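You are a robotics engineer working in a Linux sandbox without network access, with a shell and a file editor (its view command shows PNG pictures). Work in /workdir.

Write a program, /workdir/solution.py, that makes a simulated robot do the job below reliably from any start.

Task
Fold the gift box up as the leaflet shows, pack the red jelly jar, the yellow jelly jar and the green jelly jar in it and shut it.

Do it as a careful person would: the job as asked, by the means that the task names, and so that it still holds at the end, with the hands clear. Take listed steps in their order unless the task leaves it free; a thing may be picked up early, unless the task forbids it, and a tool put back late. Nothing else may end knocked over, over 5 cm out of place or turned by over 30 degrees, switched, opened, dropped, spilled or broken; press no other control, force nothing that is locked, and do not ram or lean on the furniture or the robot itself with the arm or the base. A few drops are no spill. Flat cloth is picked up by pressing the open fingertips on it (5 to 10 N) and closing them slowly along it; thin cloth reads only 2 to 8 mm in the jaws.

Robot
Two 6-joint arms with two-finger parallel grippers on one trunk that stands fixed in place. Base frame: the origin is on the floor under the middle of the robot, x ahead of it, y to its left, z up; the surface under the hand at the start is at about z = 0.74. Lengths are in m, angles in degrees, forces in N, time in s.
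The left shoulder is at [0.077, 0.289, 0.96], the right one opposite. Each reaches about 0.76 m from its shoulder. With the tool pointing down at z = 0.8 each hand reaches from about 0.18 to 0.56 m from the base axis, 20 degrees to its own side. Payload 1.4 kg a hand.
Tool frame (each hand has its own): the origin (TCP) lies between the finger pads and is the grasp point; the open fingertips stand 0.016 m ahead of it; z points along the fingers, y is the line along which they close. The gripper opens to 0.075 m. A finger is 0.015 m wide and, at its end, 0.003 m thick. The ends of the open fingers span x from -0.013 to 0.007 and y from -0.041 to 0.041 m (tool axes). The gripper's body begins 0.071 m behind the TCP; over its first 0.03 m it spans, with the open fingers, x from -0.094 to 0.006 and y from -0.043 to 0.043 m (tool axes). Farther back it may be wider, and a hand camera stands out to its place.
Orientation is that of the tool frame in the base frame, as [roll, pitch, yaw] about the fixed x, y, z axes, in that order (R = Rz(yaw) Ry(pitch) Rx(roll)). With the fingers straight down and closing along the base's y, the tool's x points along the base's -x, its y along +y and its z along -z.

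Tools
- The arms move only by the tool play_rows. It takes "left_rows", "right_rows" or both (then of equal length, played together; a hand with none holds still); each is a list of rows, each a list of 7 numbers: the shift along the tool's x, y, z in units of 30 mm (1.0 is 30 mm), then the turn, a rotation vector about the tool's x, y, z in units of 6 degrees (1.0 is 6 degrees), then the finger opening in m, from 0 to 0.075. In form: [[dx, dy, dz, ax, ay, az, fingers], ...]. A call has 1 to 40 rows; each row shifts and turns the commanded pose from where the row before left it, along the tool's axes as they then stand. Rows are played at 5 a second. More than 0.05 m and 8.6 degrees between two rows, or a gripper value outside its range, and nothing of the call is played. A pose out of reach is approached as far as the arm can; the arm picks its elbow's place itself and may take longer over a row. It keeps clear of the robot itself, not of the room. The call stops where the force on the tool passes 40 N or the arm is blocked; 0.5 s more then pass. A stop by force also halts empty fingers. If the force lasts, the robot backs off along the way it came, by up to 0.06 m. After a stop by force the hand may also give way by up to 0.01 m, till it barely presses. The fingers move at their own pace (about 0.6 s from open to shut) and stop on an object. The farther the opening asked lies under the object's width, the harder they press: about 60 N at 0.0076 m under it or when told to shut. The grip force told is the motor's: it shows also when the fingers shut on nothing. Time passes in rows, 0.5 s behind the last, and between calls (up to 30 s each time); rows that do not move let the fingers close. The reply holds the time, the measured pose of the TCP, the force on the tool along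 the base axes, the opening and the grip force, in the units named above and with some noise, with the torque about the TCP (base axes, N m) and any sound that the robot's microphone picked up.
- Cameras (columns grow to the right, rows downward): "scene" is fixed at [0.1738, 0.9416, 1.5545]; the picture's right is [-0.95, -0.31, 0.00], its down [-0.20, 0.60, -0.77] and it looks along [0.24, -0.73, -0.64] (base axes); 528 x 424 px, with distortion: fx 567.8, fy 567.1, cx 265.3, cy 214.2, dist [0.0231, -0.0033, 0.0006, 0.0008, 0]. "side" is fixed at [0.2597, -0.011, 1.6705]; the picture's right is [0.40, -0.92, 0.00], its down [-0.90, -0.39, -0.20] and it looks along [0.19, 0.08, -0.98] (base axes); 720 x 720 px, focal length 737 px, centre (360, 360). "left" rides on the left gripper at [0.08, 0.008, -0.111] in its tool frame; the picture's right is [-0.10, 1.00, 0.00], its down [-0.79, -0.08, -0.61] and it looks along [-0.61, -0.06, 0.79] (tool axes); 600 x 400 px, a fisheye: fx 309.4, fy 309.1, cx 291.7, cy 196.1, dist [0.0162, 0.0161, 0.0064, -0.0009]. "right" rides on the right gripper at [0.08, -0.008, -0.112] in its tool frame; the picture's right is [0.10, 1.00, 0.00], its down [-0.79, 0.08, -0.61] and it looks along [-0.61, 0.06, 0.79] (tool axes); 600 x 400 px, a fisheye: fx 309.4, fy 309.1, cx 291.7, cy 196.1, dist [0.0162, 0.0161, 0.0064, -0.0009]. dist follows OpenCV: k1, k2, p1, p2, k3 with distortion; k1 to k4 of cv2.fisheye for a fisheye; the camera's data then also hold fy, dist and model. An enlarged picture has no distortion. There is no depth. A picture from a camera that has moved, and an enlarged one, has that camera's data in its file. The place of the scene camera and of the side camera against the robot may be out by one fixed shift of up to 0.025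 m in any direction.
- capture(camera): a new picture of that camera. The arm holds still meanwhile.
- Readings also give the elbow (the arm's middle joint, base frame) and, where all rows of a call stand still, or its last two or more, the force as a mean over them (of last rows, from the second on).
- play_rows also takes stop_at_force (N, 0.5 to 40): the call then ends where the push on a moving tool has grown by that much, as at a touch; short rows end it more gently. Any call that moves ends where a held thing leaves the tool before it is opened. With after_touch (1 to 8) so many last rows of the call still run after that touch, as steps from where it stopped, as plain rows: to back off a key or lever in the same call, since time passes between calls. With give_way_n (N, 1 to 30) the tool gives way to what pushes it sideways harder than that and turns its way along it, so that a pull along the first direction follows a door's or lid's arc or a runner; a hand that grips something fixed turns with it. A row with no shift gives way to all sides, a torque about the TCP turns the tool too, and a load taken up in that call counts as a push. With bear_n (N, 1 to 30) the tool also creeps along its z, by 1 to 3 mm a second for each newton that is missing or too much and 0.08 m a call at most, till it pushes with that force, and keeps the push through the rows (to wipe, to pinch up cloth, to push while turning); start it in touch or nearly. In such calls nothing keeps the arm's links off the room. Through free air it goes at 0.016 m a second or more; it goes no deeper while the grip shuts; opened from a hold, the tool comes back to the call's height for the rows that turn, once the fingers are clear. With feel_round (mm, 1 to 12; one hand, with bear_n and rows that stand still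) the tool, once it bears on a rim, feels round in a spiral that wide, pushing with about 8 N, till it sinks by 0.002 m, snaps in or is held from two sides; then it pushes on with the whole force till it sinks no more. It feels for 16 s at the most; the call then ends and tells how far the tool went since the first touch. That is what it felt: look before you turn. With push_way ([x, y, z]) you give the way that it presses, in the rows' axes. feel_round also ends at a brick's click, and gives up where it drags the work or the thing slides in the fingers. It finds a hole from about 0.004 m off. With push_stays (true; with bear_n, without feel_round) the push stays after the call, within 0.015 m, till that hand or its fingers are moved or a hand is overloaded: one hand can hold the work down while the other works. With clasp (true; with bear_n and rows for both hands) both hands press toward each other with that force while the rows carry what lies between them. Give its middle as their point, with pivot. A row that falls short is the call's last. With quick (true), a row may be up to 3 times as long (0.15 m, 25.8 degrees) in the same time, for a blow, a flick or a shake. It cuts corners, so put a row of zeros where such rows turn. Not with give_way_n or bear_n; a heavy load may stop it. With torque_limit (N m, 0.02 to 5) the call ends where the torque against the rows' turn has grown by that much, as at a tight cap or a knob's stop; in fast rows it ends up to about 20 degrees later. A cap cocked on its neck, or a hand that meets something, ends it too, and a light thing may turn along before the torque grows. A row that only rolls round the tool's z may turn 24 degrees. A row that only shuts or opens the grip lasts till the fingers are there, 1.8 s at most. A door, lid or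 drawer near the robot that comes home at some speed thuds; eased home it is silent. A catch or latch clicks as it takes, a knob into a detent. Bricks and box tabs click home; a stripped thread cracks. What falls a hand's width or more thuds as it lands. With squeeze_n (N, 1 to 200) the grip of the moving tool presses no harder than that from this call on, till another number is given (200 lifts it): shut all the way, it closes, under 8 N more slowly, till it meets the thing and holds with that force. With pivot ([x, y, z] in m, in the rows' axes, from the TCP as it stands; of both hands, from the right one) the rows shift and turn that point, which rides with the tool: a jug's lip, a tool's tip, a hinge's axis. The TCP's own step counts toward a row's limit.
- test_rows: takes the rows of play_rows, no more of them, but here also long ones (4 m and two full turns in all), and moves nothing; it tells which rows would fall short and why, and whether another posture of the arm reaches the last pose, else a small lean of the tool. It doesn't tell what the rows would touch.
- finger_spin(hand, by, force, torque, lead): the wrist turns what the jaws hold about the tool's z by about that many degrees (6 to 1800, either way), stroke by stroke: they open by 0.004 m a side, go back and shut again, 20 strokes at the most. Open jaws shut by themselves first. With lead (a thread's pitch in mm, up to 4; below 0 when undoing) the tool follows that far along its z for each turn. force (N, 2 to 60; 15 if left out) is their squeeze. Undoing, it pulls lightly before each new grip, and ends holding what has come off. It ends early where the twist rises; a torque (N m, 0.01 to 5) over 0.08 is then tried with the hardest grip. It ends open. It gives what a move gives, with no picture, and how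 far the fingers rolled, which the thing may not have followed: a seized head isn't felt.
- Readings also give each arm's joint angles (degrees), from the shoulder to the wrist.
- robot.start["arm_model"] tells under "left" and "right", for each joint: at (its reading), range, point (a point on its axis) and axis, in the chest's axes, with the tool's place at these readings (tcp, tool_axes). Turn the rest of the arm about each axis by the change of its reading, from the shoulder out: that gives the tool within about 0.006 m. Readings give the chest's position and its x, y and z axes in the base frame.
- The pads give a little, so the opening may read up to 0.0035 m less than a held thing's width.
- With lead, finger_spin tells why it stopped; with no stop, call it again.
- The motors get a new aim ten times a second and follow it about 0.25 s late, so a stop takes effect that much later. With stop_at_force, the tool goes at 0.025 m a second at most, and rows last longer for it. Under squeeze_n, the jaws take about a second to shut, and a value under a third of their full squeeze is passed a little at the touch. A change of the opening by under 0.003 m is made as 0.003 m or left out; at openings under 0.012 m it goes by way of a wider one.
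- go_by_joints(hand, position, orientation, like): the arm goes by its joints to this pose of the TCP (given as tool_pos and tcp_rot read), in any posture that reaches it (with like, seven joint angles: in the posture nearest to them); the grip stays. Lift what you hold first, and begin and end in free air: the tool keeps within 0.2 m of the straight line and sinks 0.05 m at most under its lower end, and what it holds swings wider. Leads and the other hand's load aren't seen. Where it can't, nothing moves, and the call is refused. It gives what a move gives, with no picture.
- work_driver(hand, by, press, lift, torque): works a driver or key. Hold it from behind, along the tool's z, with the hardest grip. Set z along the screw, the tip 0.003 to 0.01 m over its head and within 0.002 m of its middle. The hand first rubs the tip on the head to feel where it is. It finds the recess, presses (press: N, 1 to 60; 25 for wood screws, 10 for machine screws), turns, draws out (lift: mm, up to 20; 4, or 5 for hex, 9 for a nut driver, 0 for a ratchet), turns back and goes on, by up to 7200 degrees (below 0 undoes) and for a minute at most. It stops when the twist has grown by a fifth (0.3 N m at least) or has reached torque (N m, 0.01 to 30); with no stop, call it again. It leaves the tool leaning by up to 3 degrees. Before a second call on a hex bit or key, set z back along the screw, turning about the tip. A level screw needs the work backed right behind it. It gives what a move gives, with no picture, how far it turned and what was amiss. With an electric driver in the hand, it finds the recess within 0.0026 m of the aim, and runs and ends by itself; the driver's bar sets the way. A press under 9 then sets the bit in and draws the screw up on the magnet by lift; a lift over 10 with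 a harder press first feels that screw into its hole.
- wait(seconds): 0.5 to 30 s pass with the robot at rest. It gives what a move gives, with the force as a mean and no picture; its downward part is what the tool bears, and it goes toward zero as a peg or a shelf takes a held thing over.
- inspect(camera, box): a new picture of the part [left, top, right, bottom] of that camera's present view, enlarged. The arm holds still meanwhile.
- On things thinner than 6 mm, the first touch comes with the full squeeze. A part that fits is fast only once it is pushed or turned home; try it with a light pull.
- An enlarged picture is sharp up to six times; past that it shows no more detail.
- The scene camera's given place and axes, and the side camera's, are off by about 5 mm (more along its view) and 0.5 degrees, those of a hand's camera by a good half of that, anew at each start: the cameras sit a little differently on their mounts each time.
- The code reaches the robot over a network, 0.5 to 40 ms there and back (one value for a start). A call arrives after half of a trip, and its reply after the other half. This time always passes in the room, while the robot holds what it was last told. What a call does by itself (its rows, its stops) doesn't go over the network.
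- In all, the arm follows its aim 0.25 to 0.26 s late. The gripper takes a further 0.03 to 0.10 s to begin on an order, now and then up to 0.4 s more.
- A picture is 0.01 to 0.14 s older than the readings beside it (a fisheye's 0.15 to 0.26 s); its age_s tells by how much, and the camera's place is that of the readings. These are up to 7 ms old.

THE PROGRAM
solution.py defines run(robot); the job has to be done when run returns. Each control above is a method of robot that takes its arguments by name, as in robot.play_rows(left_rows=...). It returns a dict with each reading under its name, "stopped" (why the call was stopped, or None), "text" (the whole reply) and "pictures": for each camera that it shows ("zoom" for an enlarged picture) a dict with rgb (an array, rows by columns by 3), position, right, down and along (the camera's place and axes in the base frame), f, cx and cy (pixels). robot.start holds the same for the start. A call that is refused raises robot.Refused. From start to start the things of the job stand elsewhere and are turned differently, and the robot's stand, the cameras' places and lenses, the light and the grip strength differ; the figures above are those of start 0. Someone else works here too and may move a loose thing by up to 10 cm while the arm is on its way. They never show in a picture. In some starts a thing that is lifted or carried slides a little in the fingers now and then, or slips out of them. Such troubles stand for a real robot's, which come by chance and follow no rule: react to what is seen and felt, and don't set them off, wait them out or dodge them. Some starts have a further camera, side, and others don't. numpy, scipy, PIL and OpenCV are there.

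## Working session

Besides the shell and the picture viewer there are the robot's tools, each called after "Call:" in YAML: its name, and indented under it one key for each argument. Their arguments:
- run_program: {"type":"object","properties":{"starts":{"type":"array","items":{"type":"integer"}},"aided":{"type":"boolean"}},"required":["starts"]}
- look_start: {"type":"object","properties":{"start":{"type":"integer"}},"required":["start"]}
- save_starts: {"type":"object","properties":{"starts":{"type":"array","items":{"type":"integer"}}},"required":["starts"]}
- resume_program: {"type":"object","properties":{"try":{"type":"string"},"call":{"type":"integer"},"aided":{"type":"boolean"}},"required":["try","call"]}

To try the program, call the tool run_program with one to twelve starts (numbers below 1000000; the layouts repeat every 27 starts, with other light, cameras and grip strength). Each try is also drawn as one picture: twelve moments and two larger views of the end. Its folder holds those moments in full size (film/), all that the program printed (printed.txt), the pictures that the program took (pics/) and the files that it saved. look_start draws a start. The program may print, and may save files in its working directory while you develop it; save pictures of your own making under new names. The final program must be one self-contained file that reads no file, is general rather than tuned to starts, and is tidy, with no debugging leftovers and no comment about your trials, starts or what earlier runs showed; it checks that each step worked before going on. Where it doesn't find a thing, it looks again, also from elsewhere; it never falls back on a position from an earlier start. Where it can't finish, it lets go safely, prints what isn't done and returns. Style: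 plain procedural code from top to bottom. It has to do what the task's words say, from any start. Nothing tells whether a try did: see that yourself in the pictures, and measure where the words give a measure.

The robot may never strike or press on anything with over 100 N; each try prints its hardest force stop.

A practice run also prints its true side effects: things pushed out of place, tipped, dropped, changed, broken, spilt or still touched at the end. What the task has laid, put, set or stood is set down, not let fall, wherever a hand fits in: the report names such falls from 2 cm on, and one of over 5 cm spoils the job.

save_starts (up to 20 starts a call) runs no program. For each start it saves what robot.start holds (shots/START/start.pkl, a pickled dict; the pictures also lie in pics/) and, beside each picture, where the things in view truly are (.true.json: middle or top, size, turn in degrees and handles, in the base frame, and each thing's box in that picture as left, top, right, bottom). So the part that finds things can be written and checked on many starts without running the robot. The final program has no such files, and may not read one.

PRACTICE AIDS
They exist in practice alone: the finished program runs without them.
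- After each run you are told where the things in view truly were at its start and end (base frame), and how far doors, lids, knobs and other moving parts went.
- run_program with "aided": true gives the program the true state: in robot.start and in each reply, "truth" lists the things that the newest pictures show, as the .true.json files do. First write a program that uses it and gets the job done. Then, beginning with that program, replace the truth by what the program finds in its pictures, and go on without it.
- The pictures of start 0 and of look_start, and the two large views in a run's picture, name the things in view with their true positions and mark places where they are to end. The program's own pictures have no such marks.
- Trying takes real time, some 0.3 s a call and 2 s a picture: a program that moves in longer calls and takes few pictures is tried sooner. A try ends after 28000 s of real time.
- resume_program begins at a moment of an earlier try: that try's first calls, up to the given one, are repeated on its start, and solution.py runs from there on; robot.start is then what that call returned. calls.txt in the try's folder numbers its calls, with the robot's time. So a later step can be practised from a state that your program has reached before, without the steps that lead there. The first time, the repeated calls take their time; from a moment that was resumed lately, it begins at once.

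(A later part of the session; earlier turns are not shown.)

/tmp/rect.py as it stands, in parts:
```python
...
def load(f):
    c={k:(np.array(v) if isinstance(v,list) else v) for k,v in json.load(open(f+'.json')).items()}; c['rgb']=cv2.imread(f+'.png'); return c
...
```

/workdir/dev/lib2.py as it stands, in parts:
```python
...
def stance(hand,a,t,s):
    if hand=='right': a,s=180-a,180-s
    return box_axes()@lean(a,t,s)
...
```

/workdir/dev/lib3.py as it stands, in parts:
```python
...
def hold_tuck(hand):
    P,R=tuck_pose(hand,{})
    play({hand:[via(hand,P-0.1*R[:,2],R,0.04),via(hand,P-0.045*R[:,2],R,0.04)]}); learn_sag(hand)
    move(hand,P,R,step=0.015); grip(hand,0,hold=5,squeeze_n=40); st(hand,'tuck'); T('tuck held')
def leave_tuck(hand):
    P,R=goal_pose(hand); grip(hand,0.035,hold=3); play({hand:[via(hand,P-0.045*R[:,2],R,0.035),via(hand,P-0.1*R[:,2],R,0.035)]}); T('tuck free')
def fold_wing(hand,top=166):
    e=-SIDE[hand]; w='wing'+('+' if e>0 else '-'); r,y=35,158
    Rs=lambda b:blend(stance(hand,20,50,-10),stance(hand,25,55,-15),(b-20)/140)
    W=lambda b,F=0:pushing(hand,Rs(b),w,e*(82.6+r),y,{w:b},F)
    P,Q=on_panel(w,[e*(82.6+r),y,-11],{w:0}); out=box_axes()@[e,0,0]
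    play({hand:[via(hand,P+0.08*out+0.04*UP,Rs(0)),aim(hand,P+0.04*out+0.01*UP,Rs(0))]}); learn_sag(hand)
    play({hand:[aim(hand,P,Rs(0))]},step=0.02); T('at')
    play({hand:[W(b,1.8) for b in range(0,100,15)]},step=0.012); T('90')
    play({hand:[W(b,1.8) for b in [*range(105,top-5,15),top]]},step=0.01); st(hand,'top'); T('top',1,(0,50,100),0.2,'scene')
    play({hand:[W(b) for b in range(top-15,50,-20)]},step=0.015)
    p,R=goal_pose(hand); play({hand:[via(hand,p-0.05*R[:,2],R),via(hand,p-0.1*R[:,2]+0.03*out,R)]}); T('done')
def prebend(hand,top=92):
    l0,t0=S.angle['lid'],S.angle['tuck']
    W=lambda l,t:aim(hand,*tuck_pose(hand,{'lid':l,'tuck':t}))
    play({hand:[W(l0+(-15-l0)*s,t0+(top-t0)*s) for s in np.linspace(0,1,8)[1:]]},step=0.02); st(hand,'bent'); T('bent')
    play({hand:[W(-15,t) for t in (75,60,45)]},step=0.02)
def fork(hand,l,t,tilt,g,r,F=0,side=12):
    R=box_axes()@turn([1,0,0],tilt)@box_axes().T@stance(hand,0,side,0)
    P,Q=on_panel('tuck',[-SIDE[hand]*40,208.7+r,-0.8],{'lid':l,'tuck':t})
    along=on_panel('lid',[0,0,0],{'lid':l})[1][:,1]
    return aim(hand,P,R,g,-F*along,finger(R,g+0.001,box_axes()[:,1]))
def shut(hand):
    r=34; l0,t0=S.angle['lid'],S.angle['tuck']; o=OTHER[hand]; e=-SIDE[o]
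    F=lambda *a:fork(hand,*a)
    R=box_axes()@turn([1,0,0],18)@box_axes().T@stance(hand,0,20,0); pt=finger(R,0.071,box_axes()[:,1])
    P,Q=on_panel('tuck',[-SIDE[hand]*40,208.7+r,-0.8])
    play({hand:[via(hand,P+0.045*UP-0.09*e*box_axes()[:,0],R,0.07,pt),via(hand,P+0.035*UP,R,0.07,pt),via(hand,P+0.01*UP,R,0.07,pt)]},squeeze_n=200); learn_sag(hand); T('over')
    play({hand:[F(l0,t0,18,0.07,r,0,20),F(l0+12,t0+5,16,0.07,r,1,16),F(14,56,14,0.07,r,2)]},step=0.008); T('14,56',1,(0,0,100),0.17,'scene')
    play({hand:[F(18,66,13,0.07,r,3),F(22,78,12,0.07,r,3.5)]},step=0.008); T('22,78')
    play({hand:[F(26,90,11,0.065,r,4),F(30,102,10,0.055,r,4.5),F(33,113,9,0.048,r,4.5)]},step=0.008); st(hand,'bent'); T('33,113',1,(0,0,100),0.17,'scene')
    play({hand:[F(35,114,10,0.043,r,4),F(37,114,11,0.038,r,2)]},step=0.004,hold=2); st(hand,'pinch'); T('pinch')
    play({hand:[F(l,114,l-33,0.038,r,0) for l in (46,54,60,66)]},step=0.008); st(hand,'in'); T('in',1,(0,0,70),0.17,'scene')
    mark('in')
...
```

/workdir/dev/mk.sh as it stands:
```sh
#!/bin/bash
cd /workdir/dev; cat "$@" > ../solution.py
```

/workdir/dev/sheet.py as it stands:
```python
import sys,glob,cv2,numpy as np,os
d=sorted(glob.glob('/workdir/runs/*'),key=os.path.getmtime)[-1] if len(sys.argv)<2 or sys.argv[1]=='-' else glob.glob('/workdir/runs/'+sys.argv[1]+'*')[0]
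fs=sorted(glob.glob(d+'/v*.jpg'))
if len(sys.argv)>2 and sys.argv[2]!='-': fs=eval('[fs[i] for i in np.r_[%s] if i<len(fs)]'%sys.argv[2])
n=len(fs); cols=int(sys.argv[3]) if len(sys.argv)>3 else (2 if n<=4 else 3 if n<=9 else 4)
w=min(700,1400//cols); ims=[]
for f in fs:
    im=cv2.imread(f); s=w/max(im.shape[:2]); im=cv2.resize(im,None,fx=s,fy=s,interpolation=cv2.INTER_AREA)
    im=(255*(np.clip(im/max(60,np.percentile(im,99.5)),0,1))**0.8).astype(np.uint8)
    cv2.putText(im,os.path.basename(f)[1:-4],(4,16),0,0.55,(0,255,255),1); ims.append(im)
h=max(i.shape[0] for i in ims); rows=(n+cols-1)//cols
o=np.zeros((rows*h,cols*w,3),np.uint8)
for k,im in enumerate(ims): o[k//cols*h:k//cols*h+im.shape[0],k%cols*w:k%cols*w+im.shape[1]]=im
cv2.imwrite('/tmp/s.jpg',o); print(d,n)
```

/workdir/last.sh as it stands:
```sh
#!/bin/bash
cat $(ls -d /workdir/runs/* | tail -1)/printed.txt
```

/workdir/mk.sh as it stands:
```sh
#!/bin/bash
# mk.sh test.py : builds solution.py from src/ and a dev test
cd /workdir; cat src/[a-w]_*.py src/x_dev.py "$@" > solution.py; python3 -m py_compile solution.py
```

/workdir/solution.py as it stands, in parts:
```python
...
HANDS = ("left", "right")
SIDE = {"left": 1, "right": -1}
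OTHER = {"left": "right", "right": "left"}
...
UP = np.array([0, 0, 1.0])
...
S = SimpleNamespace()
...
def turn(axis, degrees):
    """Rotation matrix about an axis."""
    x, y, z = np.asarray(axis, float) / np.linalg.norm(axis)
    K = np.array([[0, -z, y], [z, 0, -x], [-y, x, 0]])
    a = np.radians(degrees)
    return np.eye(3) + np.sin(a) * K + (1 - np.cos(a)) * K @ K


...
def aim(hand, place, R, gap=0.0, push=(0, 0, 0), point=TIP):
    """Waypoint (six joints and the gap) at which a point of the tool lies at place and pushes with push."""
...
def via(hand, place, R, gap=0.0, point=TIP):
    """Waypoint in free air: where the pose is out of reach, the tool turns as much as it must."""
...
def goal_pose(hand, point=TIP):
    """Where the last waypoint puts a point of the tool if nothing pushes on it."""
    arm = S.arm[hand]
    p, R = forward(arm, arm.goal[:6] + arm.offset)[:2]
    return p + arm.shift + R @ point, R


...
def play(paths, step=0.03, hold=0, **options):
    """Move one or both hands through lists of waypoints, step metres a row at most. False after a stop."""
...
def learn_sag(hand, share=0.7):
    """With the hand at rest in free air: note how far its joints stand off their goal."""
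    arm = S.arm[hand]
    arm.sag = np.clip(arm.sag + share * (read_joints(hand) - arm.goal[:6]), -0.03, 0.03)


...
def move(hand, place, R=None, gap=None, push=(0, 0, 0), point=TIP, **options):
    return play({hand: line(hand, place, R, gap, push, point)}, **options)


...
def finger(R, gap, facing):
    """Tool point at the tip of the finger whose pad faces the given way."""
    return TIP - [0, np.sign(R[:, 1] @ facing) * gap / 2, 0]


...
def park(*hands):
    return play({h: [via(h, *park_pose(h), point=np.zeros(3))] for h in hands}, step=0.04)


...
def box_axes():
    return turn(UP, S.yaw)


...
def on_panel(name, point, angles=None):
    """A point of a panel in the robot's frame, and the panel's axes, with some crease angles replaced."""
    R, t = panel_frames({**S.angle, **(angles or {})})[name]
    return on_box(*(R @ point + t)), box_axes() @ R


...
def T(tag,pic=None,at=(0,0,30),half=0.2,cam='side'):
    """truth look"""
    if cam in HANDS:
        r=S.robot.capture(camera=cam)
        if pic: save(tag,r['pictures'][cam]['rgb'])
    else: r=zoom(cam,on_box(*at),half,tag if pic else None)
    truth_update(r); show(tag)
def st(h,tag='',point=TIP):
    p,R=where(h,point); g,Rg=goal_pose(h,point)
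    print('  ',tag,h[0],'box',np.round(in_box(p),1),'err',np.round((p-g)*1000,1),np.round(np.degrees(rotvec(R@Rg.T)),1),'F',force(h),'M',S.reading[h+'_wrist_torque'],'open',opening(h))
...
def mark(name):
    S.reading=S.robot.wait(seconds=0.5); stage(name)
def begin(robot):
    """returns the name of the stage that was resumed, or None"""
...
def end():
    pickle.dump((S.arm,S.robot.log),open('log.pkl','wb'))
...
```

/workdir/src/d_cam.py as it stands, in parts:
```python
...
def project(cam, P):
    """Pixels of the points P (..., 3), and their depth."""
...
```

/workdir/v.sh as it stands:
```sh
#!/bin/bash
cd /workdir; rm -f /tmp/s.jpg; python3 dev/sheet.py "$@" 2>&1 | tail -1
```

Call:
resume_program:
  try: "050_start19"
  call: 382
  aided: true

```text
start 19: the program ran to its end; ended at 564 s after 36 calls; force stops 0; side effects: none; picture: runs/053_start19/film.png
truly, at the start (base frame, m): gift box middle [0.478, 0.036, 0.741], turned -84.0 degrees; red jelly jar middle [0.467, -0.251, 0.761], turned 82.0 degrees; gift box inside top [0.482, 0.036, 0.742], turned -84.0 degrees; yellow jelly jar middle [0.615, -0.329, 0.761], turned 88.0 degrees; green jelly jar middle [0.62, -0.232, 0.761], turned -156.0 degrees; gift box front wall middle [0.399, 0.027, 0.741], turned to 0.0 degrees (shut 90.0, open 0.0); gift box left front ear middle [0.389, 0.138, 0.741], turned to -0.0 degrees (shut 90.0, open 0.0); gift box right inner wall middle [0.497, -0.145, 0.741], turned to -0.0 degrees (shut 90.0, open 0.0); gift box right front ear middle [0.411, -0.083, 0.741], turned to -0.0 degrees (shut 90.0, open 0.0); gift box right wall top middle [0.493, -0.115, 0.741], turned to -0.0 degrees (shut 90.0, open 0.0); gift box right outer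 wall middle [0.49, -0.084, 0.741], turned to -0.0 degrees (shut 90.0, open 0.0); gift box left outer wall middle [0.466, 0.155, 0.741], turned to -0.0 degrees (shut 90.0, open 0.0); gift box left wall top middle [0.462, 0.186, 0.741], turned to -0.0 degrees (shut 90.0, open 0.0); gift box left inner wall middle [0.459, 0.216, 0.741], turned to -0.0 degrees (shut 90.0, open 0.0); gift box right back ear middle [0.567, -0.066, 0.741], turned to 0.0 degrees (shut 90.0, open 0.0); gift box back wall middle [0.558, 0.044, 0.741], turned to -0.0 degrees (shut 90.0, open 0.0)
truly, at the end (base frame, m): gift box middle [0.424, 0.034, 0.741], turned -91.0 degrees; red jelly jar middle [0.42, 0.083, 0.763], turned 164.0 degrees; gift box inside top [0.428, 0.034, 0.742], turned -91.0 degrees; yellow jelly jar middle [0.419, -0.009, 0.763], turned -180.0 degrees; green jelly jar middle [0.419, 0.038, 0.763], turned -73.0 degrees; gift box left lid wing middle [0.492, 0.138, 0.848], turned to 1.2 degrees (shut 90.0, open 0.0); gift box right lid wing middle [0.469, -0.044, 0.854], turned to 102.6 degrees (shut 90.0, open 0.0); gift box tuck flap middle [0.506, 0.033, 0.92], turned to 14.8 degrees (shut 90.0, open 0.0); gift box right wall top middle [0.423, -0.054, 0.799], turned to 93.0 degrees (shut 90.0, open 0.0); gift box right outer wall middle [0.423, -0.057, 0.77], turned to 89.5 degrees (shut 90.0, open 0.0); gift box right inner wall middle [0.423, -0.051, 0.77], turned to 86.3 degrees (shut 90.0, open 0.0); gift box lid middle [0.49, 0.034, 0.847], turned to -16.6 degrees (shut 90.0, open 0.0); gift box left wall top middle [0.426, 0.123, 0.799], turned to 86.5 degrees (shut 90.0, open 0.0); gift box left back ear middle [0.454, 0.123, 0.768], turned to 89.4 degrees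 (shut 90.0, open 0.0); gift box left outer wall middle [0.426, 0.126, 0.77], turned to 89.5 degrees (shut 90.0, open 0.0); gift box left inner wall middle [0.425, 0.12, 0.771], turned to 92.8 degrees (shut 90.0, open 0.0)
truly, parts that move: gift box front wall turns from 90 (shut) to 0 (open) degrees: 0 at the start, 0 to 89.5 on the way, 89.5 at the end; gift box left front ear turns from 90 (shut) to 0 (open) degrees: -0 at the start, -0 to 89.4 on the way, 89.4 at the end; gift box right inner wall turns from 90 (shut) to 0 (open) degrees: -0 at the start, -0 to 86.3 on the way, 86.3 at the end; gift box right front ear turns from 90 (shut) to 0 (open) degrees: -0 at the start, -0 to -0 on the way, -0 at the end; gift box right wall top turns from 90 (shut) to 0 (open) degrees: -0 at the start, -0 to 93.1 on the way, 93 at the end; gift box right outer wall turns from 90 (shut) to 0 (open) degrees: -0 at the start, -0 to 89.5 on the way, 89.5 at the end; gift box left outer wall turns from 90 (shut) to 0 (open) degrees: -0 at the start, -0 to 89.5 on the way, 89.5 at the end; gift box left wall top turns from 90 (shut) to 0 (open) degrees: -0 at the start, -0 to 86.6 on the way, 86.5 at the end
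resumed 050_start19_packed 486_271_393_998_386_-178_865 486_271_393_998_386_-178_865
>> start  | c [419.3  35. ] yaw -91.5 
   tuck l box [-54.3  87.6 181.8] err [ 2.9 -0.7  2. ] [-0.4 -0.6 -0.1] F [1.1 1.6 0.1] M [-0.11, -0.03, -0.02] open 0.0014
>> tuck held lid=-18 tuck=13 | c [419.4  35.1] yaw -91.6 
>> at lid=-19 wing+=-12 | c [418.   37.7] yaw -91.2 
>> 90 top-=86 lid=-21 tuck=17 wing+=89 | c [417.   38.7] yaw -91.3 
   top r box [ 44.7  65.  114.5] err [0.6 0.8 3.3] [0.2 0.4 0.2] F [-1.7 -1.2  0.8] M [0.02, 0.02, 0.0] open 0.0
>> top 170 wing+=170 | c [417.2  38.4] yaw -91.6 
169.7 -20.8
>> rest wing+=86 | c [417.3  38.1] yaw -91.6 
86.4
   top r box [ 44.5  63.5 114.3] err [-0.1  0.9  2.8] [0.3 0.2 0.3] F [-1.9 -0.8  0.1] M [0.01, -0.02, 0.04] open 0.0
>> top 170 tuck=16 wing+=169 | c [417.3  37.8] yaw -91.6 
169.1 -20.3
>> waited lid=-20 | c [417.2  37.4] yaw -91.6 
>> rest wing+=102 | c [417.2  37.3] yaw -91.6 
101.8
   top r box [ 45.1  68.5 113.5] err [-2.   1.5  3.1] [0.3 0.5 0.3] F [-1.9  1.3  0.2] M [0.03, 0.04, 0.0] open 0.0
>> top 178 lid=-19 wing+=172 | c [420.3  35.8] yaw -91.0 
172.0 -19.0
>> rest wing+=102 | c [420.3  35.6] yaw -90.9 
102.2
   top r box [ 46.1  70.9 110.8] err [-5.4  2.7  0.9] [0.4 1.6 1. ] F [-4.4  0.   0.6] M [0.0, 0.0, 0.02] open 0.0
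>> top 184 back=88 lid=-17 wing+=172 | c [425.2  34.1] yaw -90.2 
172.0 -17.4
>> rest back=89 lid=-19 tuck=15 wing+=103 | c [424.2  34.5] yaw -90.8 
102.6
>> done  | c [424.3  34.5] yaw -90.9 
>> tuck free lid=-17 | c [424.3  34.4] yaw -90.9 
>> later  | c [424.3  34.4] yaw -90.9 
102.6
```

```bash
cd /workdir; python3 - <<'EOF'
s=open('dev/lib3.py').read()
s=s.replace("def fold_wing(hand,top=166):","def fold_wing(hand,top=168,hold=20):").replace("""top]]},step=0.01); st(hand,'top'); T('top',1,(0,50,100),0.2,'scene')""","""top]]},step=0.01,hold=hold); st(hand,'top'); T('top')""")
s=s[:s.index('def shut(hand)')]+'''def lidpress(hand,l,tilt,g,F,y=174.7,side=12):
    R=box_axes()@turn([1,0,0],tilt)@box_axes().T@stance(hand,0,side,0)
    P,Q=on_panel('lid',[-SIDE[hand]*40,y,-0.8],{'lid':l})
    return aim(hand,P,R,g,F*Q[:,2],finger(R,g+0.001,-box_axes()[:,1]))
def shut(hand):
    r=34; l0,t0=S.angle['lid'],S.angle['tuck']; o=OTHER[hand]; e=-SIDE[o]
    F=lambda *a:fork(hand,*a)
    R=box_axes()@turn([1,0,0],18)@box_axes().T@stance(hand,0,20,0); pt=finger(R,0.071,box_axes()[:,1])
    P,Q=on_panel('tuck',[-SIDE[hand]*40,208.7+r,-0.8])
    play({hand:[via(hand,P+0.045*UP-0.09*e*box_axes()[:,0],R,0.07,pt),via(hand,P+0.035*UP,R,0.07,pt),via(hand,P+0.01*UP,R,0.07,pt)]},squeeze_n=200); learn_sag(hand); T('over')
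    play({hand:[F(l0,t0,18,0.07,r,0,20),F(l0+12,t0+5,16,0.07,r,1,16),F(14,56,14,0.07,r,2)]},step=0.008); T('14,56')
    play({hand:[F(18,66,13,0.07,r,3),F(22,78,12,0.07,r,3.5)]},step=0.008); T('22,78')
    play({hand:[F(26,90,11,0.065,r,4),F(30,102,10,0.055,r,4.5),F(33,113,9,0.048,r,4.5)]},step=0.008); st(hand,'bent'); T('33,113',1,(0,0,100),0.17,'scene')
    play({hand:[F(35,114,10,0.043,r,4),F(37,114,11,0.038,r,2)]},step=0.004,hold=2); st(hand,'pinch'); T('pinch')
    play({hand:[F(l,114,l-33,0.038,r,0) for l in (46,54)]},step=0.008); st(hand,'54'); T('54')
    play({hand:[F(l,114,l-33,0.038,r,0) for l in (60,66)]},step=0.008); st(hand,'in'); T('in',1,(0,0,70),0.17,'scene')
    mark('in')
def press_shut(hand):
    L=lambda *a:lidpress(hand,*a)
    play({hand:[L(67,28,0.038,1),L(68,18,0.044,2),L(70,8,0.055,2),L(72,0,0.065,2)]},step=0.006); st(hand,'rolled'); T('rolled',1,(0,0,70),0.17,'scene')
    play({hand:[L(l,0,0.065,3) for l in (78,84,90)]},step=0.006); st(hand,'90'); T('90')
    play({hand:[L(90,0,0.065,8)]},step=0.006,hold=5); st(hand,'90'); T('90')
    move(hand,goal_pose(hand)[0]+0.06*UP); T('free'); park(*HANDS); T('shut',1,(0,0,50),0.15,'scene')
    S.robot.wait(seconds=20); T('later',1,(0,0,50),0.15,'side'); print(S.angle)
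'''
open('dev/lib3.py','w').write(s)
EOF
cat > dev/t9.py <<'EOF'
def run(robot):
    at=begin(robot); T('start')
    if at=='packed':
        hold_tuck('left'); fold_wing('right'); leave_tuck('left'); park('left')
        hold_tuck('right'); fold_wing('left'); park('left'); prebend('right'); leave_tuck('right'); T('flaps'); mark('flaps'); at='flaps'
    if at=='flaps':
        shut('right'); at='in'
    if at=='in':
        press_shut('right')
    end()
EOF
./mk.sh dev/lib2.py dev/lib3.py dev/t9.py; grep -n "hold_tuck('left')" -B3 -A6 runs/050*/solution.py | tail -20
```

```text
812-        t=things(zoom('side',on_box(0,0,30),0.2,'packed')); print([np.round(in_box(np.array(v['centre'])),1) for k,v in t.items() if 'jar' in k and 'centre' in v])
813-        mark('packed'); at='packed'
814-    if at=='packed':
815:        hold_tuck('left'); fold_wing('right'); leave_tuck('left')
816-        hold_tuck('right'); fold_wing('left'); prebend('right'); leave_tuck('right')
817-        T('flaps',1,(0,0,80),0.2,'scene')
818-        mark('flaps'); at='flaps'
819-    end()
```

Call:
resume_program:
  try: "050_start19"
  call: 382
  aided: true

```text
start 19: the program ran to its end; ended at 598 s after 69 calls; force stops 0; side effects: none; picture: runs/054_start19/film.png
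truly, at the start (base frame, m): gift box middle [0.478, 0.036, 0.741], turned -84.0 degrees; red jelly jar middle [0.467, -0.251, 0.761], turned 82.0 degrees; gift box inside top [0.482, 0.036, 0.742], turned -84.0 degrees; yellow jelly jar middle [0.615, -0.329, 0.761], turned 88.0 degrees; green jelly jar middle [0.62, -0.232, 0.761], turned -156.0 degrees; gift box front wall middle [0.399, 0.027, 0.741], turned to 0.0 degrees (shut 90.0, open 0.0); gift box left front ear middle [0.389, 0.138, 0.741], turned to -0.0 degrees (shut 90.0, open 0.0); gift box right inner wall middle [0.497, -0.145, 0.741], turned to -0.0 degrees (shut 90.0, open 0.0); gift box right front ear middle [0.411, -0.083, 0.741], turned to -0.0 degrees (shut 90.0, open 0.0); gift box right wall top middle [0.493, -0.115, 0.741], turned to -0.0 degrees (shut 90.0, open 0.0); gift box right outer wall middle [0.49, -0.084, 0.741], turned to -0.0 degrees (shut 90.0, open 0.0); gift box left outer wall middle [0.466, 0.155, 0.741], turned to -0.0 degrees (shut 90.0, open 0.0); gift box left wall top middle [0.462, 0.186, 0.741], turned to -0.0 degrees (shut 90.0, open 0.0); gift box left inner wall middle [0.459, 0.216, 0.741], turned to -0.0 degrees (shut 90.0, open 0.0); gift box right back ear middle [0.567, -0.066, 0.741], turned to 0.0 degrees (shut 90.0, open 0.0); gift box back wall middle [0.558, 0.044, 0.741], turned to -0.0 degrees (shut 90.0, open 0.0)
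truly, at the end (base frame, m): gift box middle [0.421, 0.036, 0.741], turned -91.0 degrees; red jelly jar middle [0.416, 0.085, 0.763], turned 164.0 degrees; gift box inside top [0.425, 0.036, 0.742], turned -91.0 degrees; yellow jelly jar middle [0.415, -0.007, 0.763], turned -180.0 degrees; green jelly jar middle [0.415, 0.04, 0.763], turned -73.0 degrees; gift box left wall top middle [0.422, 0.125, 0.799], turned to 86.4 degrees (shut 90.0, open 0.0); gift box left front ear middle [0.392, 0.125, 0.769], turned to 89.4 degrees (shut 90.0, open 0.0); gift box left outer wall middle [0.422, 0.127, 0.77], turned to 89.5 degrees (shut 90.0, open 0.0); gift box left inner wall middle [0.422, 0.122, 0.771], turned to 92.9 degrees (shut 90.0, open 0.0); gift box left lid wing middle [0.421, 0.115, 0.776], turned to 99.2 degrees (shut 90.0, open 0.0); cross bar middle [0.508, 0.639, 0.748], turned 0.0 degrees; gift box right wall top middle [0.42, -0.053, 0.799], turned to 92.8 degrees (shut 90.0, open 0.0); gift box right front ear middle [0.39, -0.052, 0.769], turned to 89.4 degrees (shut 90.0, open 0.0); gift box right outer wall middle [0.419, -0.055, 0.77], turned to 89.5 degrees (shut 90.0, open 0.0); gift box right inner wall middle [0.42, -0.05, 0.77], turned to 86.4 degrees (shut 90.0, open 0.0); gift box front wall middle [0.369, 0.037, 0.77], turned to 89.1 degrees (shut 90.0, open 0.0)
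truly, parts that move: gift box front wall turns from 90 (shut) to 0 (open) degrees: 0 at the start, 0 to 89.6 on the way, 89.1 at the end; gift box left front ear turns from 90 (shut) to 0 (open) degrees: -0 at the start, -0 to 89.4 on the way, 89.4 at the end; gift box right inner wall turns from 90 (shut) to 0 (open) degrees: -0 at the start, -0 to 86.4 on the way, 86.4 at the end; gift box right front ear turns from 90 (shut) to 0 (open) degrees: -0 at the start, -0 to 89.4 on the way, 89.4 at the end; gift box right wall top turns from 90 (shut) to 0 (open) degrees: -0 at the start, -0 to 93.1 on the way, 92.8 at the end; gift box right outer wall turns from 90 (shut) to 0 (open) degrees: -0 at the start, -0 to 89.6 on the way, 89.5 at the end; gift box left outer wall turns from 90 (shut) to 0 (open) degrees: -0 at the start, -0 to 89.5 on the way, 89.5 at the end; gift box left wall top turns from 90 (shut) to 0 (open) degrees: -0 at the start, -0 to 86.6 on the way, 86.4 at the end
 0.0014
>> tuck held tuck=14 | c [416.9  39.5] yaw -91.8 
>> at wing-=-10 lid=-18 tuck=16 | c [415.4  37. ] yaw -92.2 
>> 90 wing-=92 lid=-19 tuck=18 | c [415.   35.7] yaw -92.4 
   top l box [-42.3  63.4 114.8] err [ 2.2 -3.1  2.5] [-0.   0.4  0.1] F [-3.2  1.3  1. ] M [0.0, -0.04, -0.03] open 0.0
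>> top wing-=172 lid=-18 | c [417.2  37.3] yaw -92.8 
>> done wing-=99 tuck=16 | c [418.   37.9] yaw -92.3 
   bent r box [ 55.2  49.3 160.6] err [-4.4  0.  -0.3] [0.  0.2 0.4] F [-0.8  0.5  0.4] M [-0.05, 0.1, 0.0] open 0.0014
>> bent lid=-10 tuck=87 | c [417.8  37.3] yaw -91.3 
>> tuck free lid=-12 tuck=41 | c [419.5  36.8] yaw -91.3 
>> flaps  | c [419.5  36.8] yaw -91.3 
== STAGE flaps try 054_start19 call 424 clock 552.2
>> over tuck=43 | c [419.5  36.8] yaw -91.3 
>> 14,56 back=91 lid=14 tuck=54 | c [419.4  36.7] yaw -91.3 
>> 22,78 lid=24 tuck=77 | c [419.4  36.8] yaw -91.3 
   bent r box [ 42.5   0.4 118.2] err [-7.1 -2.7  2.1] [0.3 1.1 0.1] F [-1.   0.4  2. ] M [0.01, 0.1, 0.03] open 0.0485
>> 33,113 lid=32 tuck=112 | c [419.8  36.8] yaw -91.1 
   pinch r box [ 40.7  -3.8 113.6] err [ 0.8 -0.9  1.9] [0.2 0.3 0.2] F [1.1 1.2 2. ] M [0.01, 0.02, -0.02] open 0.038
>> pinch lid=34 tuck=114 | c [422.1  36.8] yaw -90.0 
   54 r box [ 41.2 -20.8  92.6] err [ 0.3 -1.2  3.2] [ 0.1 -0.1 -0. ] F [0.3 1.1 1.2] M [-0.01, 0.03, 0.01] open 0.038
>> 54 lid=54 tuck=112 | c [422.   36.8] yaw -90.0 
   in r box [ 40.4 -27.1  77.2] err [-1.2 -0.4  3.2] [ 0.1 -0.2  0.2] F [0.6 1.2 0.4] M [0.04, 0.04, 0.03] open 0.0377
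>> in lid=66 | c [422.1  36.8] yaw -90.0 
== STAGE in try 054_start19 call 439 clock 566.8
   rolled r box [ 41.9 -42.2  81.8] err [ 8.4 -0.4  5.3] [ 0.5 -1.8  0.4] F [-0.3 -0.6  1.1] M [-0.04, -0.06, 0.0] open 0.0646
>> rolled lid=69 tuck=104 | c [420.8  36.1] yaw -90.7 
   90 r box [ 41.3 -46.8  57.6] err [5.2 0.2 2. ] [ 0.9 -0.8  0. ] F [ 0.4 -0.3  3.7] M [-0.02, -0.11, 0.02] open 0.0646
>> 90 lid=91 tuck=88 | c [420.8  36. ] yaw -91.0 
   90 r box [ 41.9 -46.7  57.1] err [10.3  2.1  5.7] [ 1.  -2.5  0.4] F [-0.1 -0.6  8.2] M [0.01, -0.32, 0.0] open 0.0646
>> 90  | c [420.8  36. ] yaw -91.0 
>> free  | c [420.8  36. ] yaw -91.0 
>> shut  | c [420.7  36. ] yaw -90.9 
>> later  | c [420.7  36. ] yaw -90.9 
{'front': 89.1, 'back': 91.3, 'outer-': 89.5, 'front ear-': 89.4, 'outer+': 89.5, 'front ear+': 89.4, 'top-': 86.4, 'back ear-': 89.4, 'back ear+': 89.4, 'top+': 92.8, 'inner-': 92.9, 'wing-': 99.2, 'inner+': 86.4, 'lid': 91.1, 'tuck': 88.5, 'wing+': 96.6}
```

```bash
cd /workdir; ./v.sh; ./last.sh | head -20
```

```text
/workdir/runs/054_start19 5
resumed 050_start19_packed 486_271_393_998_386_-178_865 486_271_393_998_386_-178_865
>> start  | c [419.3  35. ] yaw -91.5 
   tuck l box [-53.9  86.3 180.4] err [ 1.5 -1.1  0.7] [-0.3 -0.2 -0. ] F [-1.9  0.5 -0.2] M [-0.15, -0.03, -0.03] open 0.0014
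>> tuck held tuck=12 | c [419.7  35.1] yaw -91.6 
>> at lid=-19 tuck=14 wing+=-12 | c [417.4  39.6] yaw -91.0 
>> 90 top-=86 lid=-21 tuck=17 wing+=93 | c [416.1  40.3] yaw -91.5 tilt 1
   top r box [ 42.1  64.1 116.4] err [1.3 3.3 4.9] [ 0.5 -0.1  0. ] F [-1.7 -0.8  0.9] M [-0.01, 0.01, -0.01] open 0.0
>> top wing+=168 | c [416.7  39.6] yaw -91.7 tilt 1
>> done lid=-20 tuck=16 wing+=97 | c [416.7  38.9] yaw -91.6 
>> tuck free lid=-17 | c [416.8  39.2] yaw -91.8 
   tuck r box [ 54.   84.  177.4] err [ 0.1  1.  -2.3] [-0.2 -0.1  0.1] F [ 0.5 -0.5  1.8] M [-0.05, 0.03, 0.03] open 0.0014
>> tuck held tuck=14 | c [416.9  39.5] yaw -91.8 
>> at wing-=-10 lid=-18 tuck=16 | c [415.4  37. ] yaw -92.2 
>> 90 wing-=92 lid=-19 tuck=18 | c [415.   35.7] yaw -92.4 
   top l box [-42.3  63.4 114.8] err [ 2.2 -3.1  2.5] [-0.   0.4  0.1] F [-3.2  1.3  1. ] M [0.0, -0.04, -0.03] open 0.0
>> top wing-=172 lid=-18 | c [417.2  37.3] yaw -92.8 
>> done wing-=99 tuck=16 | c [418.   37.9] yaw -92.3 
   bent r box [ 55.2  49.3 160.6] err [-4.4  0.  -0.3] [0.  0.2 0.4] F [-0.8  0.5  0.4] M [-0.05, 0.1, 0.0] open 0.0014
>> bent lid=-10 tuck=87 | c [417.8  37.3] yaw -91.3 
>> tuck free lid=-12 tuck=41 | c [419.5  36.8] yaw -91.3 
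```

View /tmp/s.jpg

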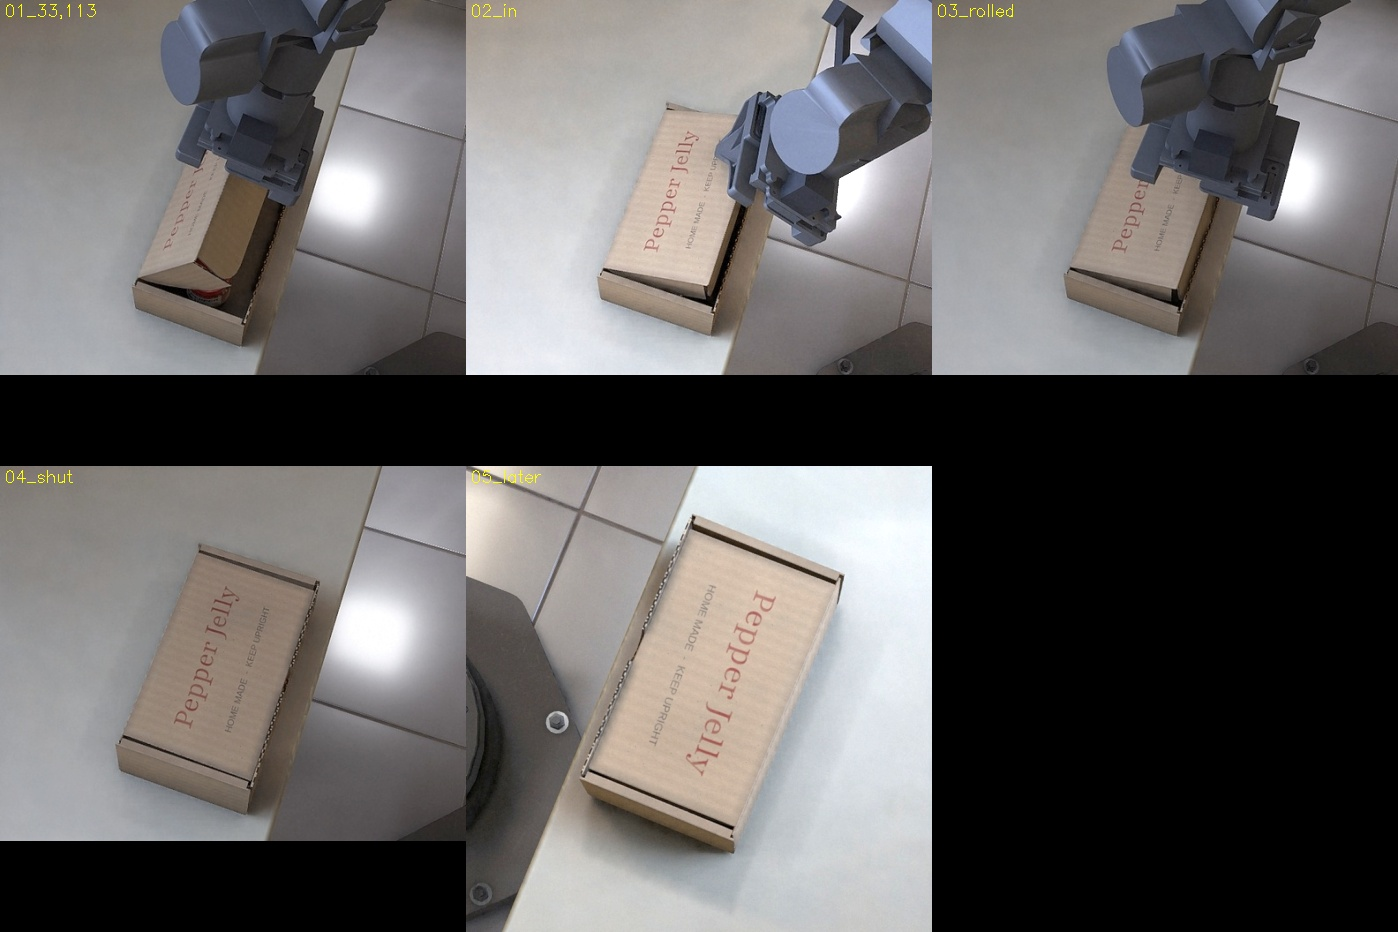

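```bash
cd /workdir; cp -r src /workdir/src_bak1; cat dev/off.py dev/sheet.py; cat > /tmp/a.py <<'EOF'
exec(open('/workdir/dev/off.py').read())
import json,collections
names=collections.Counter()
ims=[]
for n in list(range(33))+[1003,2004,5555,77777]:
    s=pickle.load(open('shots/%d/start.pkl'%n,'rb')); c=s['pictures']['scene']
    tr={}
    for f in glob.glob('shots/%d/pics/*.true.json'%n):
        t=json.load(open(f)); t=t['things'] if isinstance(t,dict) else t
        for x in t: tr[x['name']]=x
    for k in tr:
        if not k.startswith('gift box '): names[k]+=1
    b=tr['gift box']
    print(n,np.round(c['position'],2),np.round(c['along'],2),c['rgb'].shape[:2],round(c['f']),'side' in s['pictures'],b['centre'],b['yaw'])
print(names)
EOF
python3 /tmp/a.py
```

```text
import glob
for f in sorted(glob.glob('/workdir/src/[a-x]_*.py')): exec(compile(open(f).read(),f,'exec'))
import sys,glob,cv2,numpy as np,os
d=sorted(glob.glob('/workdir/runs/*'),key=os.path.getmtime)[-1] if len(sys.argv)<2 or sys.argv[1]=='-' else glob.glob('/workdir/runs/'+sys.argv[1]+'*')[0]
fs=sorted(glob.glob(d+'/v*.jpg'))
if len(sys.argv)>2 and sys.argv[2]!='-': fs=eval('[fs[i] for i in np.r_[%s] if i<len(fs)]'%sys.argv[2])
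n=len(fs); cols=int(sys.argv[3]) if len(sys.argv)>3 else (2 if n<=4 else 3 if n<=9 else 4)
w=min(700,1400//cols); ims=[]
for f in fs:
    im=cv2.imread(f); s=w/max(im.shape[:2]); im=cv2.resize(im,None,fx=s,fy=s,interpolation=cv2.INTER_AREA)
    im=(255*(np.clip(im/max(60,np.percentile(im,99.5)),0,1))**0.8).astype(np.uint8)
    cv2.putText(im,os.path.basename(f)[1:-4],(4,16),0,0.55,(0,255,255),1); ims.append(im)
h=max(i.shape[0] for i in ims); rows=(n+cols-1)//cols
o=np.zeros((rows*h,cols*w,3),np.uint8)
for k,im in enumerate(ims): o[k//cols*h:k//cols*h+im.shape[0],k%cols*w:k%cols*w+im.shape[1]]=im
cv2.imwrite('/tmp/s.jpg',o); print(d,n)
0 [0.17 0.94 1.55] [ 0.24 -0.73 -0.64] (424, 528) 568 True [0.392, 0.05, 0.741] 23.0
1 [0.45 0.69 1.4 ] [-0.01 -0.75 -0.66] (424, 528) 438 True [0.377, 0.115, 0.741] -95.0
2 [0.14 0.82 1.57] [ 0.33 -0.72 -0.61] (424, 528) 568 True [0.489, 0.045, 0.741] 70.0
3 [ 0.78 -0.68  1.34] [-0.38  0.77 -0.51] (424, 528) 475 True [0.362, 0.104, 0.741] -14.0
4 [0.19 0.61 1.36] [ 0.33 -0.72 -0.61] (424, 528) 568 True [0.389, -0.029, 0.741] -40.0
5 [ 0.38 -0.75  1.33] [ 0.11  0.83 -0.55] (424, 528) 545 True [0.433, 0.043, 0.741] -86.0
6 [0.33 0.96 1.51] [ 0.12 -0.82 -0.56] (424, 528) 568 True [0.412, 0.061, 0.741] -83.0
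7 [0.19 0.7  1.37] [ 0.28 -0.77 -0.58] (424, 528) 506 True [0.503, 0.073, 0.741] 0.0
8 [ 0.21 -0.56  1.58] [ 0.23  0.52 -0.82] (424, 528) 441 True [0.453, 0.211, 0.741] -128.0
9 [0.19 0.68 1.39] [ 0.22 -0.75 -0.63] (424, 528) 568 True [0.379, 0.145, 0.741] -155.0
10 [0.36 1.   1.51] [ 0.11 -0.84 -0.54] (424, 528) 568 True [0.501, 0.097, 0.741] -130.0
11 [0.33 0.63 1.39] [ 0.15 -0.75 -0.65] (424, 528) 469 True [0.465, 0.181, 0.741] 164.0
12 [0.33 0.45 1.47] [ 0.14 -0.68 -0.72] (424, 528) 471 True [0.41, -0.075, 0.741] -60.0
13 [0.47 0.77 1.35] [-0.05 -0.82 -0.58] (424, 528) 461 True [0.431, 0.096, 0.741] -43.0
14 [ 0.55 -0.93  1.55] [-0.11  0.8  -0.59] (424, 528) 568 True [0.329, 0.138, 0.741] -169.0
15 [0.15 1.19 1.82] [ 0.21 -0.76 -0.62] (424, 528) 568 True [0.368, 0.071, 0.741] -94.0
16 [0.35 1.05 1.53] [ 0.12 -0.81 -0.57] (424, 528) 568 True [0.469, 0.11, 0.741] 9.0
17 [ 1.02 -1.11  1.98] [-0.33  0.67 -0.67] (424, 528) 568 True [0.32, 0.116, 0.741] -20.0
18 [0.22 0.66 1.49] [ 0.26 -0.68 -0.69] (424, 528) 568 True [0.446, 0.103, 0.741] -112.0
19 [0.33 0.39 1.57] [ 0.18 -0.52 -0.83] (424, 528) 449 True [0.478, 0.036, 0.741] -84.0
20 [-0.28  0.74  2.29] [ 0.4  -0.39 -0.83] (424, 528) 568 True [0.42, 0.295, 0.741] -139.0
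21 [-0.    0.94  1.54] [ 0.42 -0.71 -0.56] (424, 528) 568 True [0.443, 0.162, 0.741] -80.0
22 [0.32 0.95 1.54] [ 0.15 -0.81 -0.57] (424, 528) 568 True [0.447, 0.056, 0.741] -126.0
23 [0.84 0.46 1.48] [-0.44 -0.52 -0.74] (424, 528) 454 True [0.412, 0.128, 0.741] -95.0
24 [ 0.18 -0.52  1.6 ] [ 0.22  0.48 -0.85] (424, 528) 419 True [0.437, 0.171, 0.741] -113.0
25 [0.25 0.69 1.37] [ 0.23 -0.76 -0.61] (424, 528) 493 True [0.516, 0.064, 0.741] 2.0
26 [0.28 0.61 1.47] [ 0.2  -0.65 -0.73] (424, 528) 419 True [0.438, 0.107, 0.741] 45.0
27 [0.05 0.81 1.66] [ 0.36 -0.62 -0.69] (424, 528) 568 True [0.392, 0.05, 0.741] 23.0
28 [0.18 0.71 1.29] [ 0.31 -0.78 -0.54] (424, 528) 464 True [0.377, 0.115, 0.741] -95.0
29 [0.35 0.54 1.43] [ 0.2  -0.68 -0.7 ] (424, 528) 441 True [0.489, 0.045, 0.741] 70.0
30 [ 0.78 -0.63  1.41] [-0.38  0.71 -0.59] (424, 528) 476 True [0.362, 0.104, 0.741] -14.0
31 [0.31 0.52 1.5 ] [ 0.2  -0.62 -0.76] (424, 528) 568 True [0.389, -0.029, 0.741] -40.0
32 [-0.21  0.88  1.53] [ 0.43 -0.73 -0.53] (424, 528) 568 True [0.433, 0.043, 0.741] -86.0
1003 [0.29 0.53 1.48] [ 0.23 -0.67 -0.71] (424, 528) 492 True [0.389, -0.029, 0.741] -40.0
2004 [0.19 1.28 1.73] [ 0.18 -0.82 -0.55] (424, 528) 568 True [0.412, 0.061, 0.741] -83.0
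5555 [ 0.19 -0.55  1.63] [ 0.19  0.51 -0.84] (424, 528) 471 True [0.42, 0.295, 0.741] -139.0
77777 [ 0.94 -0.57  1.39] [-0.6   0.55 -0.58] (424, 528) 369 True [0.32, 0.116, 0.741] -20.0
Counter({'gift box': 37, 'red jelly jar': 37, 'yellow jelly jar': 37, 'green jelly jar': 37})
```

```bash
cd /workdir; cat > dev/lay.py <<'EOF'
exec(open('/workdir/dev/off.py').read())
import json
def load(n):
    s=pickle.load(open('/workdir/shots/%d/start.pkl'%n,'rb')); tr={}
    for f in glob.glob('/workdir/shots/%d/pics/*.true.json'%n):
        t=json.load(open(f)); t=t['things'] if isinstance(t,dict) else t
        for x in t: tr[x['name']]=x
    return s,tr
EOF
cat > /tmp/a.py <<'EOF'
exec(open('/workdir/dev/lay.py').read())
ims=[]; k=260/1.0
for n in range(27):
    s,tr=load(n); c=s['pictures'].get('side',s['pictures']['scene'])
    u,v=np.meshgrid(np.arange(280),np.arange(210)); P=np.stack([0.92-v/k,0.55-u/k,0*u+0.74],-1)
    U=project(c,P)[0].astype('f'); im=cv2.remap(c['rgb'],U,None,cv2.INTER_LINEAR)[...,::-1].copy()
    px=lambda p:(int((0.55-p[1])*k),int((0.92-p[0])*k))
    cv2.circle(im,px((0.42,0.06)),int(0.26*k),(255,255,0),1)
    for nme,col in (('red',(0,0,255)),('yellow',(0,255,255)),('green',(0,255,0))): cv2.circle(im,px(tr[nme+' jelly jar']['centre']),6,col,1)
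    cv2.putText(im,str(n),(3,14),0,0.5,(255,0,255)); ims.append(im)
ims+=[0*ims[0]]*3
cv2.imwrite('/tmp/s.jpg',np.vstack([np.hstack(ims[i:i+5]) for i in range(0,30,5)]))
for n in range(27):
    s,tr=load(n); print(n,tr['gift box']['centre'][:2],tr['gift box']['yaw'],[tr[c+' jelly jar']['centre'] for c in('red','yellow','green')])
EOF
python3 /tmp/a.py
```

```text
0 [0.392, 0.05] 23.0 [[0.422, -0.114, 0.761], [0.355, -0.191, 0.761], [0.452, -0.191, 0.761]]
1 [0.377, 0.115] -95.0 [[0.525, -0.103, 0.761], [0.586, -0.174, 0.761], [0.445, -0.146, 0.761]]
2 [0.489, 0.045] 70.0 [[0.46, -0.271, 0.761], [0.662, -0.293, 0.761], [0.675, -0.205, 0.761]]
3 [0.362, 0.104] -14.0 [[0.741, -0.065, 0.761], [0.594, 0.031, 0.761], [0.42, -0.099, 0.761]]
4 [0.389, -0.029] -40.0 [[0.326, -0.259, 0.761], [0.422, -0.205, 0.761], [0.388, -0.308, 0.761]]
5 [0.433, 0.043] -86.0 [[0.265, -0.132, 0.761], [0.517, -0.223, 0.761], [0.581, -0.099, 0.761]]
6 [0.412, 0.061] -83.0 [[0.427, -0.188, 0.761], [0.366, -0.116, 0.761], [0.601, -0.216, 0.761]]
7 [0.503, 0.073] 0.0 [[0.437, -0.158, 0.761], [0.372, -0.193, 0.761], [0.565, -0.156, 0.761]]
8 [0.453, 0.211] -128.0 [[0.635, -0.211, 0.761], [0.415, -0.117, 0.761], [0.49, -0.012, 0.761]]
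9 [0.379, 0.145] -155.0 [[0.3, -0.249, 0.761], [0.554, -0.2, 0.761], [0.393, -0.223, 0.761]]
10 [0.501, 0.097] -130.0 [[0.408, -0.158, 0.761], [0.517, -0.159, 0.761], [0.659, -0.159, 0.761]]
11 [0.465, 0.181] 164.0 [[0.523, -0.084, 0.761], [0.508, -0.155, 0.761], [0.6, -0.156, 0.761]]
12 [0.41, -0.075] -60.0 [[0.407, -0.231, 0.763], [0.61, -0.201, 0.761], [0.526, -0.318, 0.761]]
13 [0.431, 0.096] -43.0 [[0.361, -0.238, 0.761], [0.326, -0.147, 0.761], [0.455, -0.248, 0.761]]
14 [0.329, 0.138] -169.0 [[0.571, -0.176, 0.761], [0.625, -0.112, 0.761], [0.436, -0.138, 0.761]]
15 [0.368, 0.071] -94.0 [[0.465, -0.199, 0.761], [0.559, -0.166, 0.761], [0.439, -0.121, 0.761]]
16 [0.469, 0.11] 9.0 [[0.495, -0.151, 0.761], [0.404, -0.191, 0.761], [0.584, -0.109, 0.761]]
17 [0.32, 0.116] -20.0 [[0.433, -0.132, 0.761], [0.653, -0.187, 0.761], [0.645, 0.108, 0.761]]
18 [0.446, 0.103] -112.0 [[0.353, -0.189, 0.761], [0.648, -0.108, 0.761], [0.451, -0.12, 0.761]]
19 [0.478, 0.036] -84.0 [[0.467, -0.251, 0.761], [0.615, -0.329, 0.761], [0.62, -0.232, 0.761]]
20 [0.42, 0.295] -139.0 [[0.553, -0.087, 0.761], [0.472, -0.104, 0.761], [0.385, -0.138, 0.761]]
21 [0.443, 0.162] -80.0 [[0.374, -0.12, 0.761], [0.363, -0.228, 0.761], [0.595, -0.233, 0.761]]
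22 [0.447, 0.056] -126.0 [[0.582, -0.149, 0.763], [0.348, -0.142, 0.763], [0.623, -0.027, 0.763]]
23 [0.412, 0.128] -95.0 [[0.345, -0.113, 0.761], [0.459, -0.099, 0.761], [0.479, -0.187, 0.761]]
24 [0.437, 0.171] -113.0 [[0.408, -0.134, 0.761], [0.536, -0.126, 0.761], [0.62, -0.15, 0.761]]
25 [0.516, 0.064] 2.0 [[0.421, -0.15, 0.761], [0.527, -0.191, 0.761], [0.592, -0.12, 0.761]]
26 [0.438, 0.107] 45.0 [[0.297, -0.134, 0.761], [0.401, -0.128, 0.761], [0.334, -0.242, 0.761]]
```

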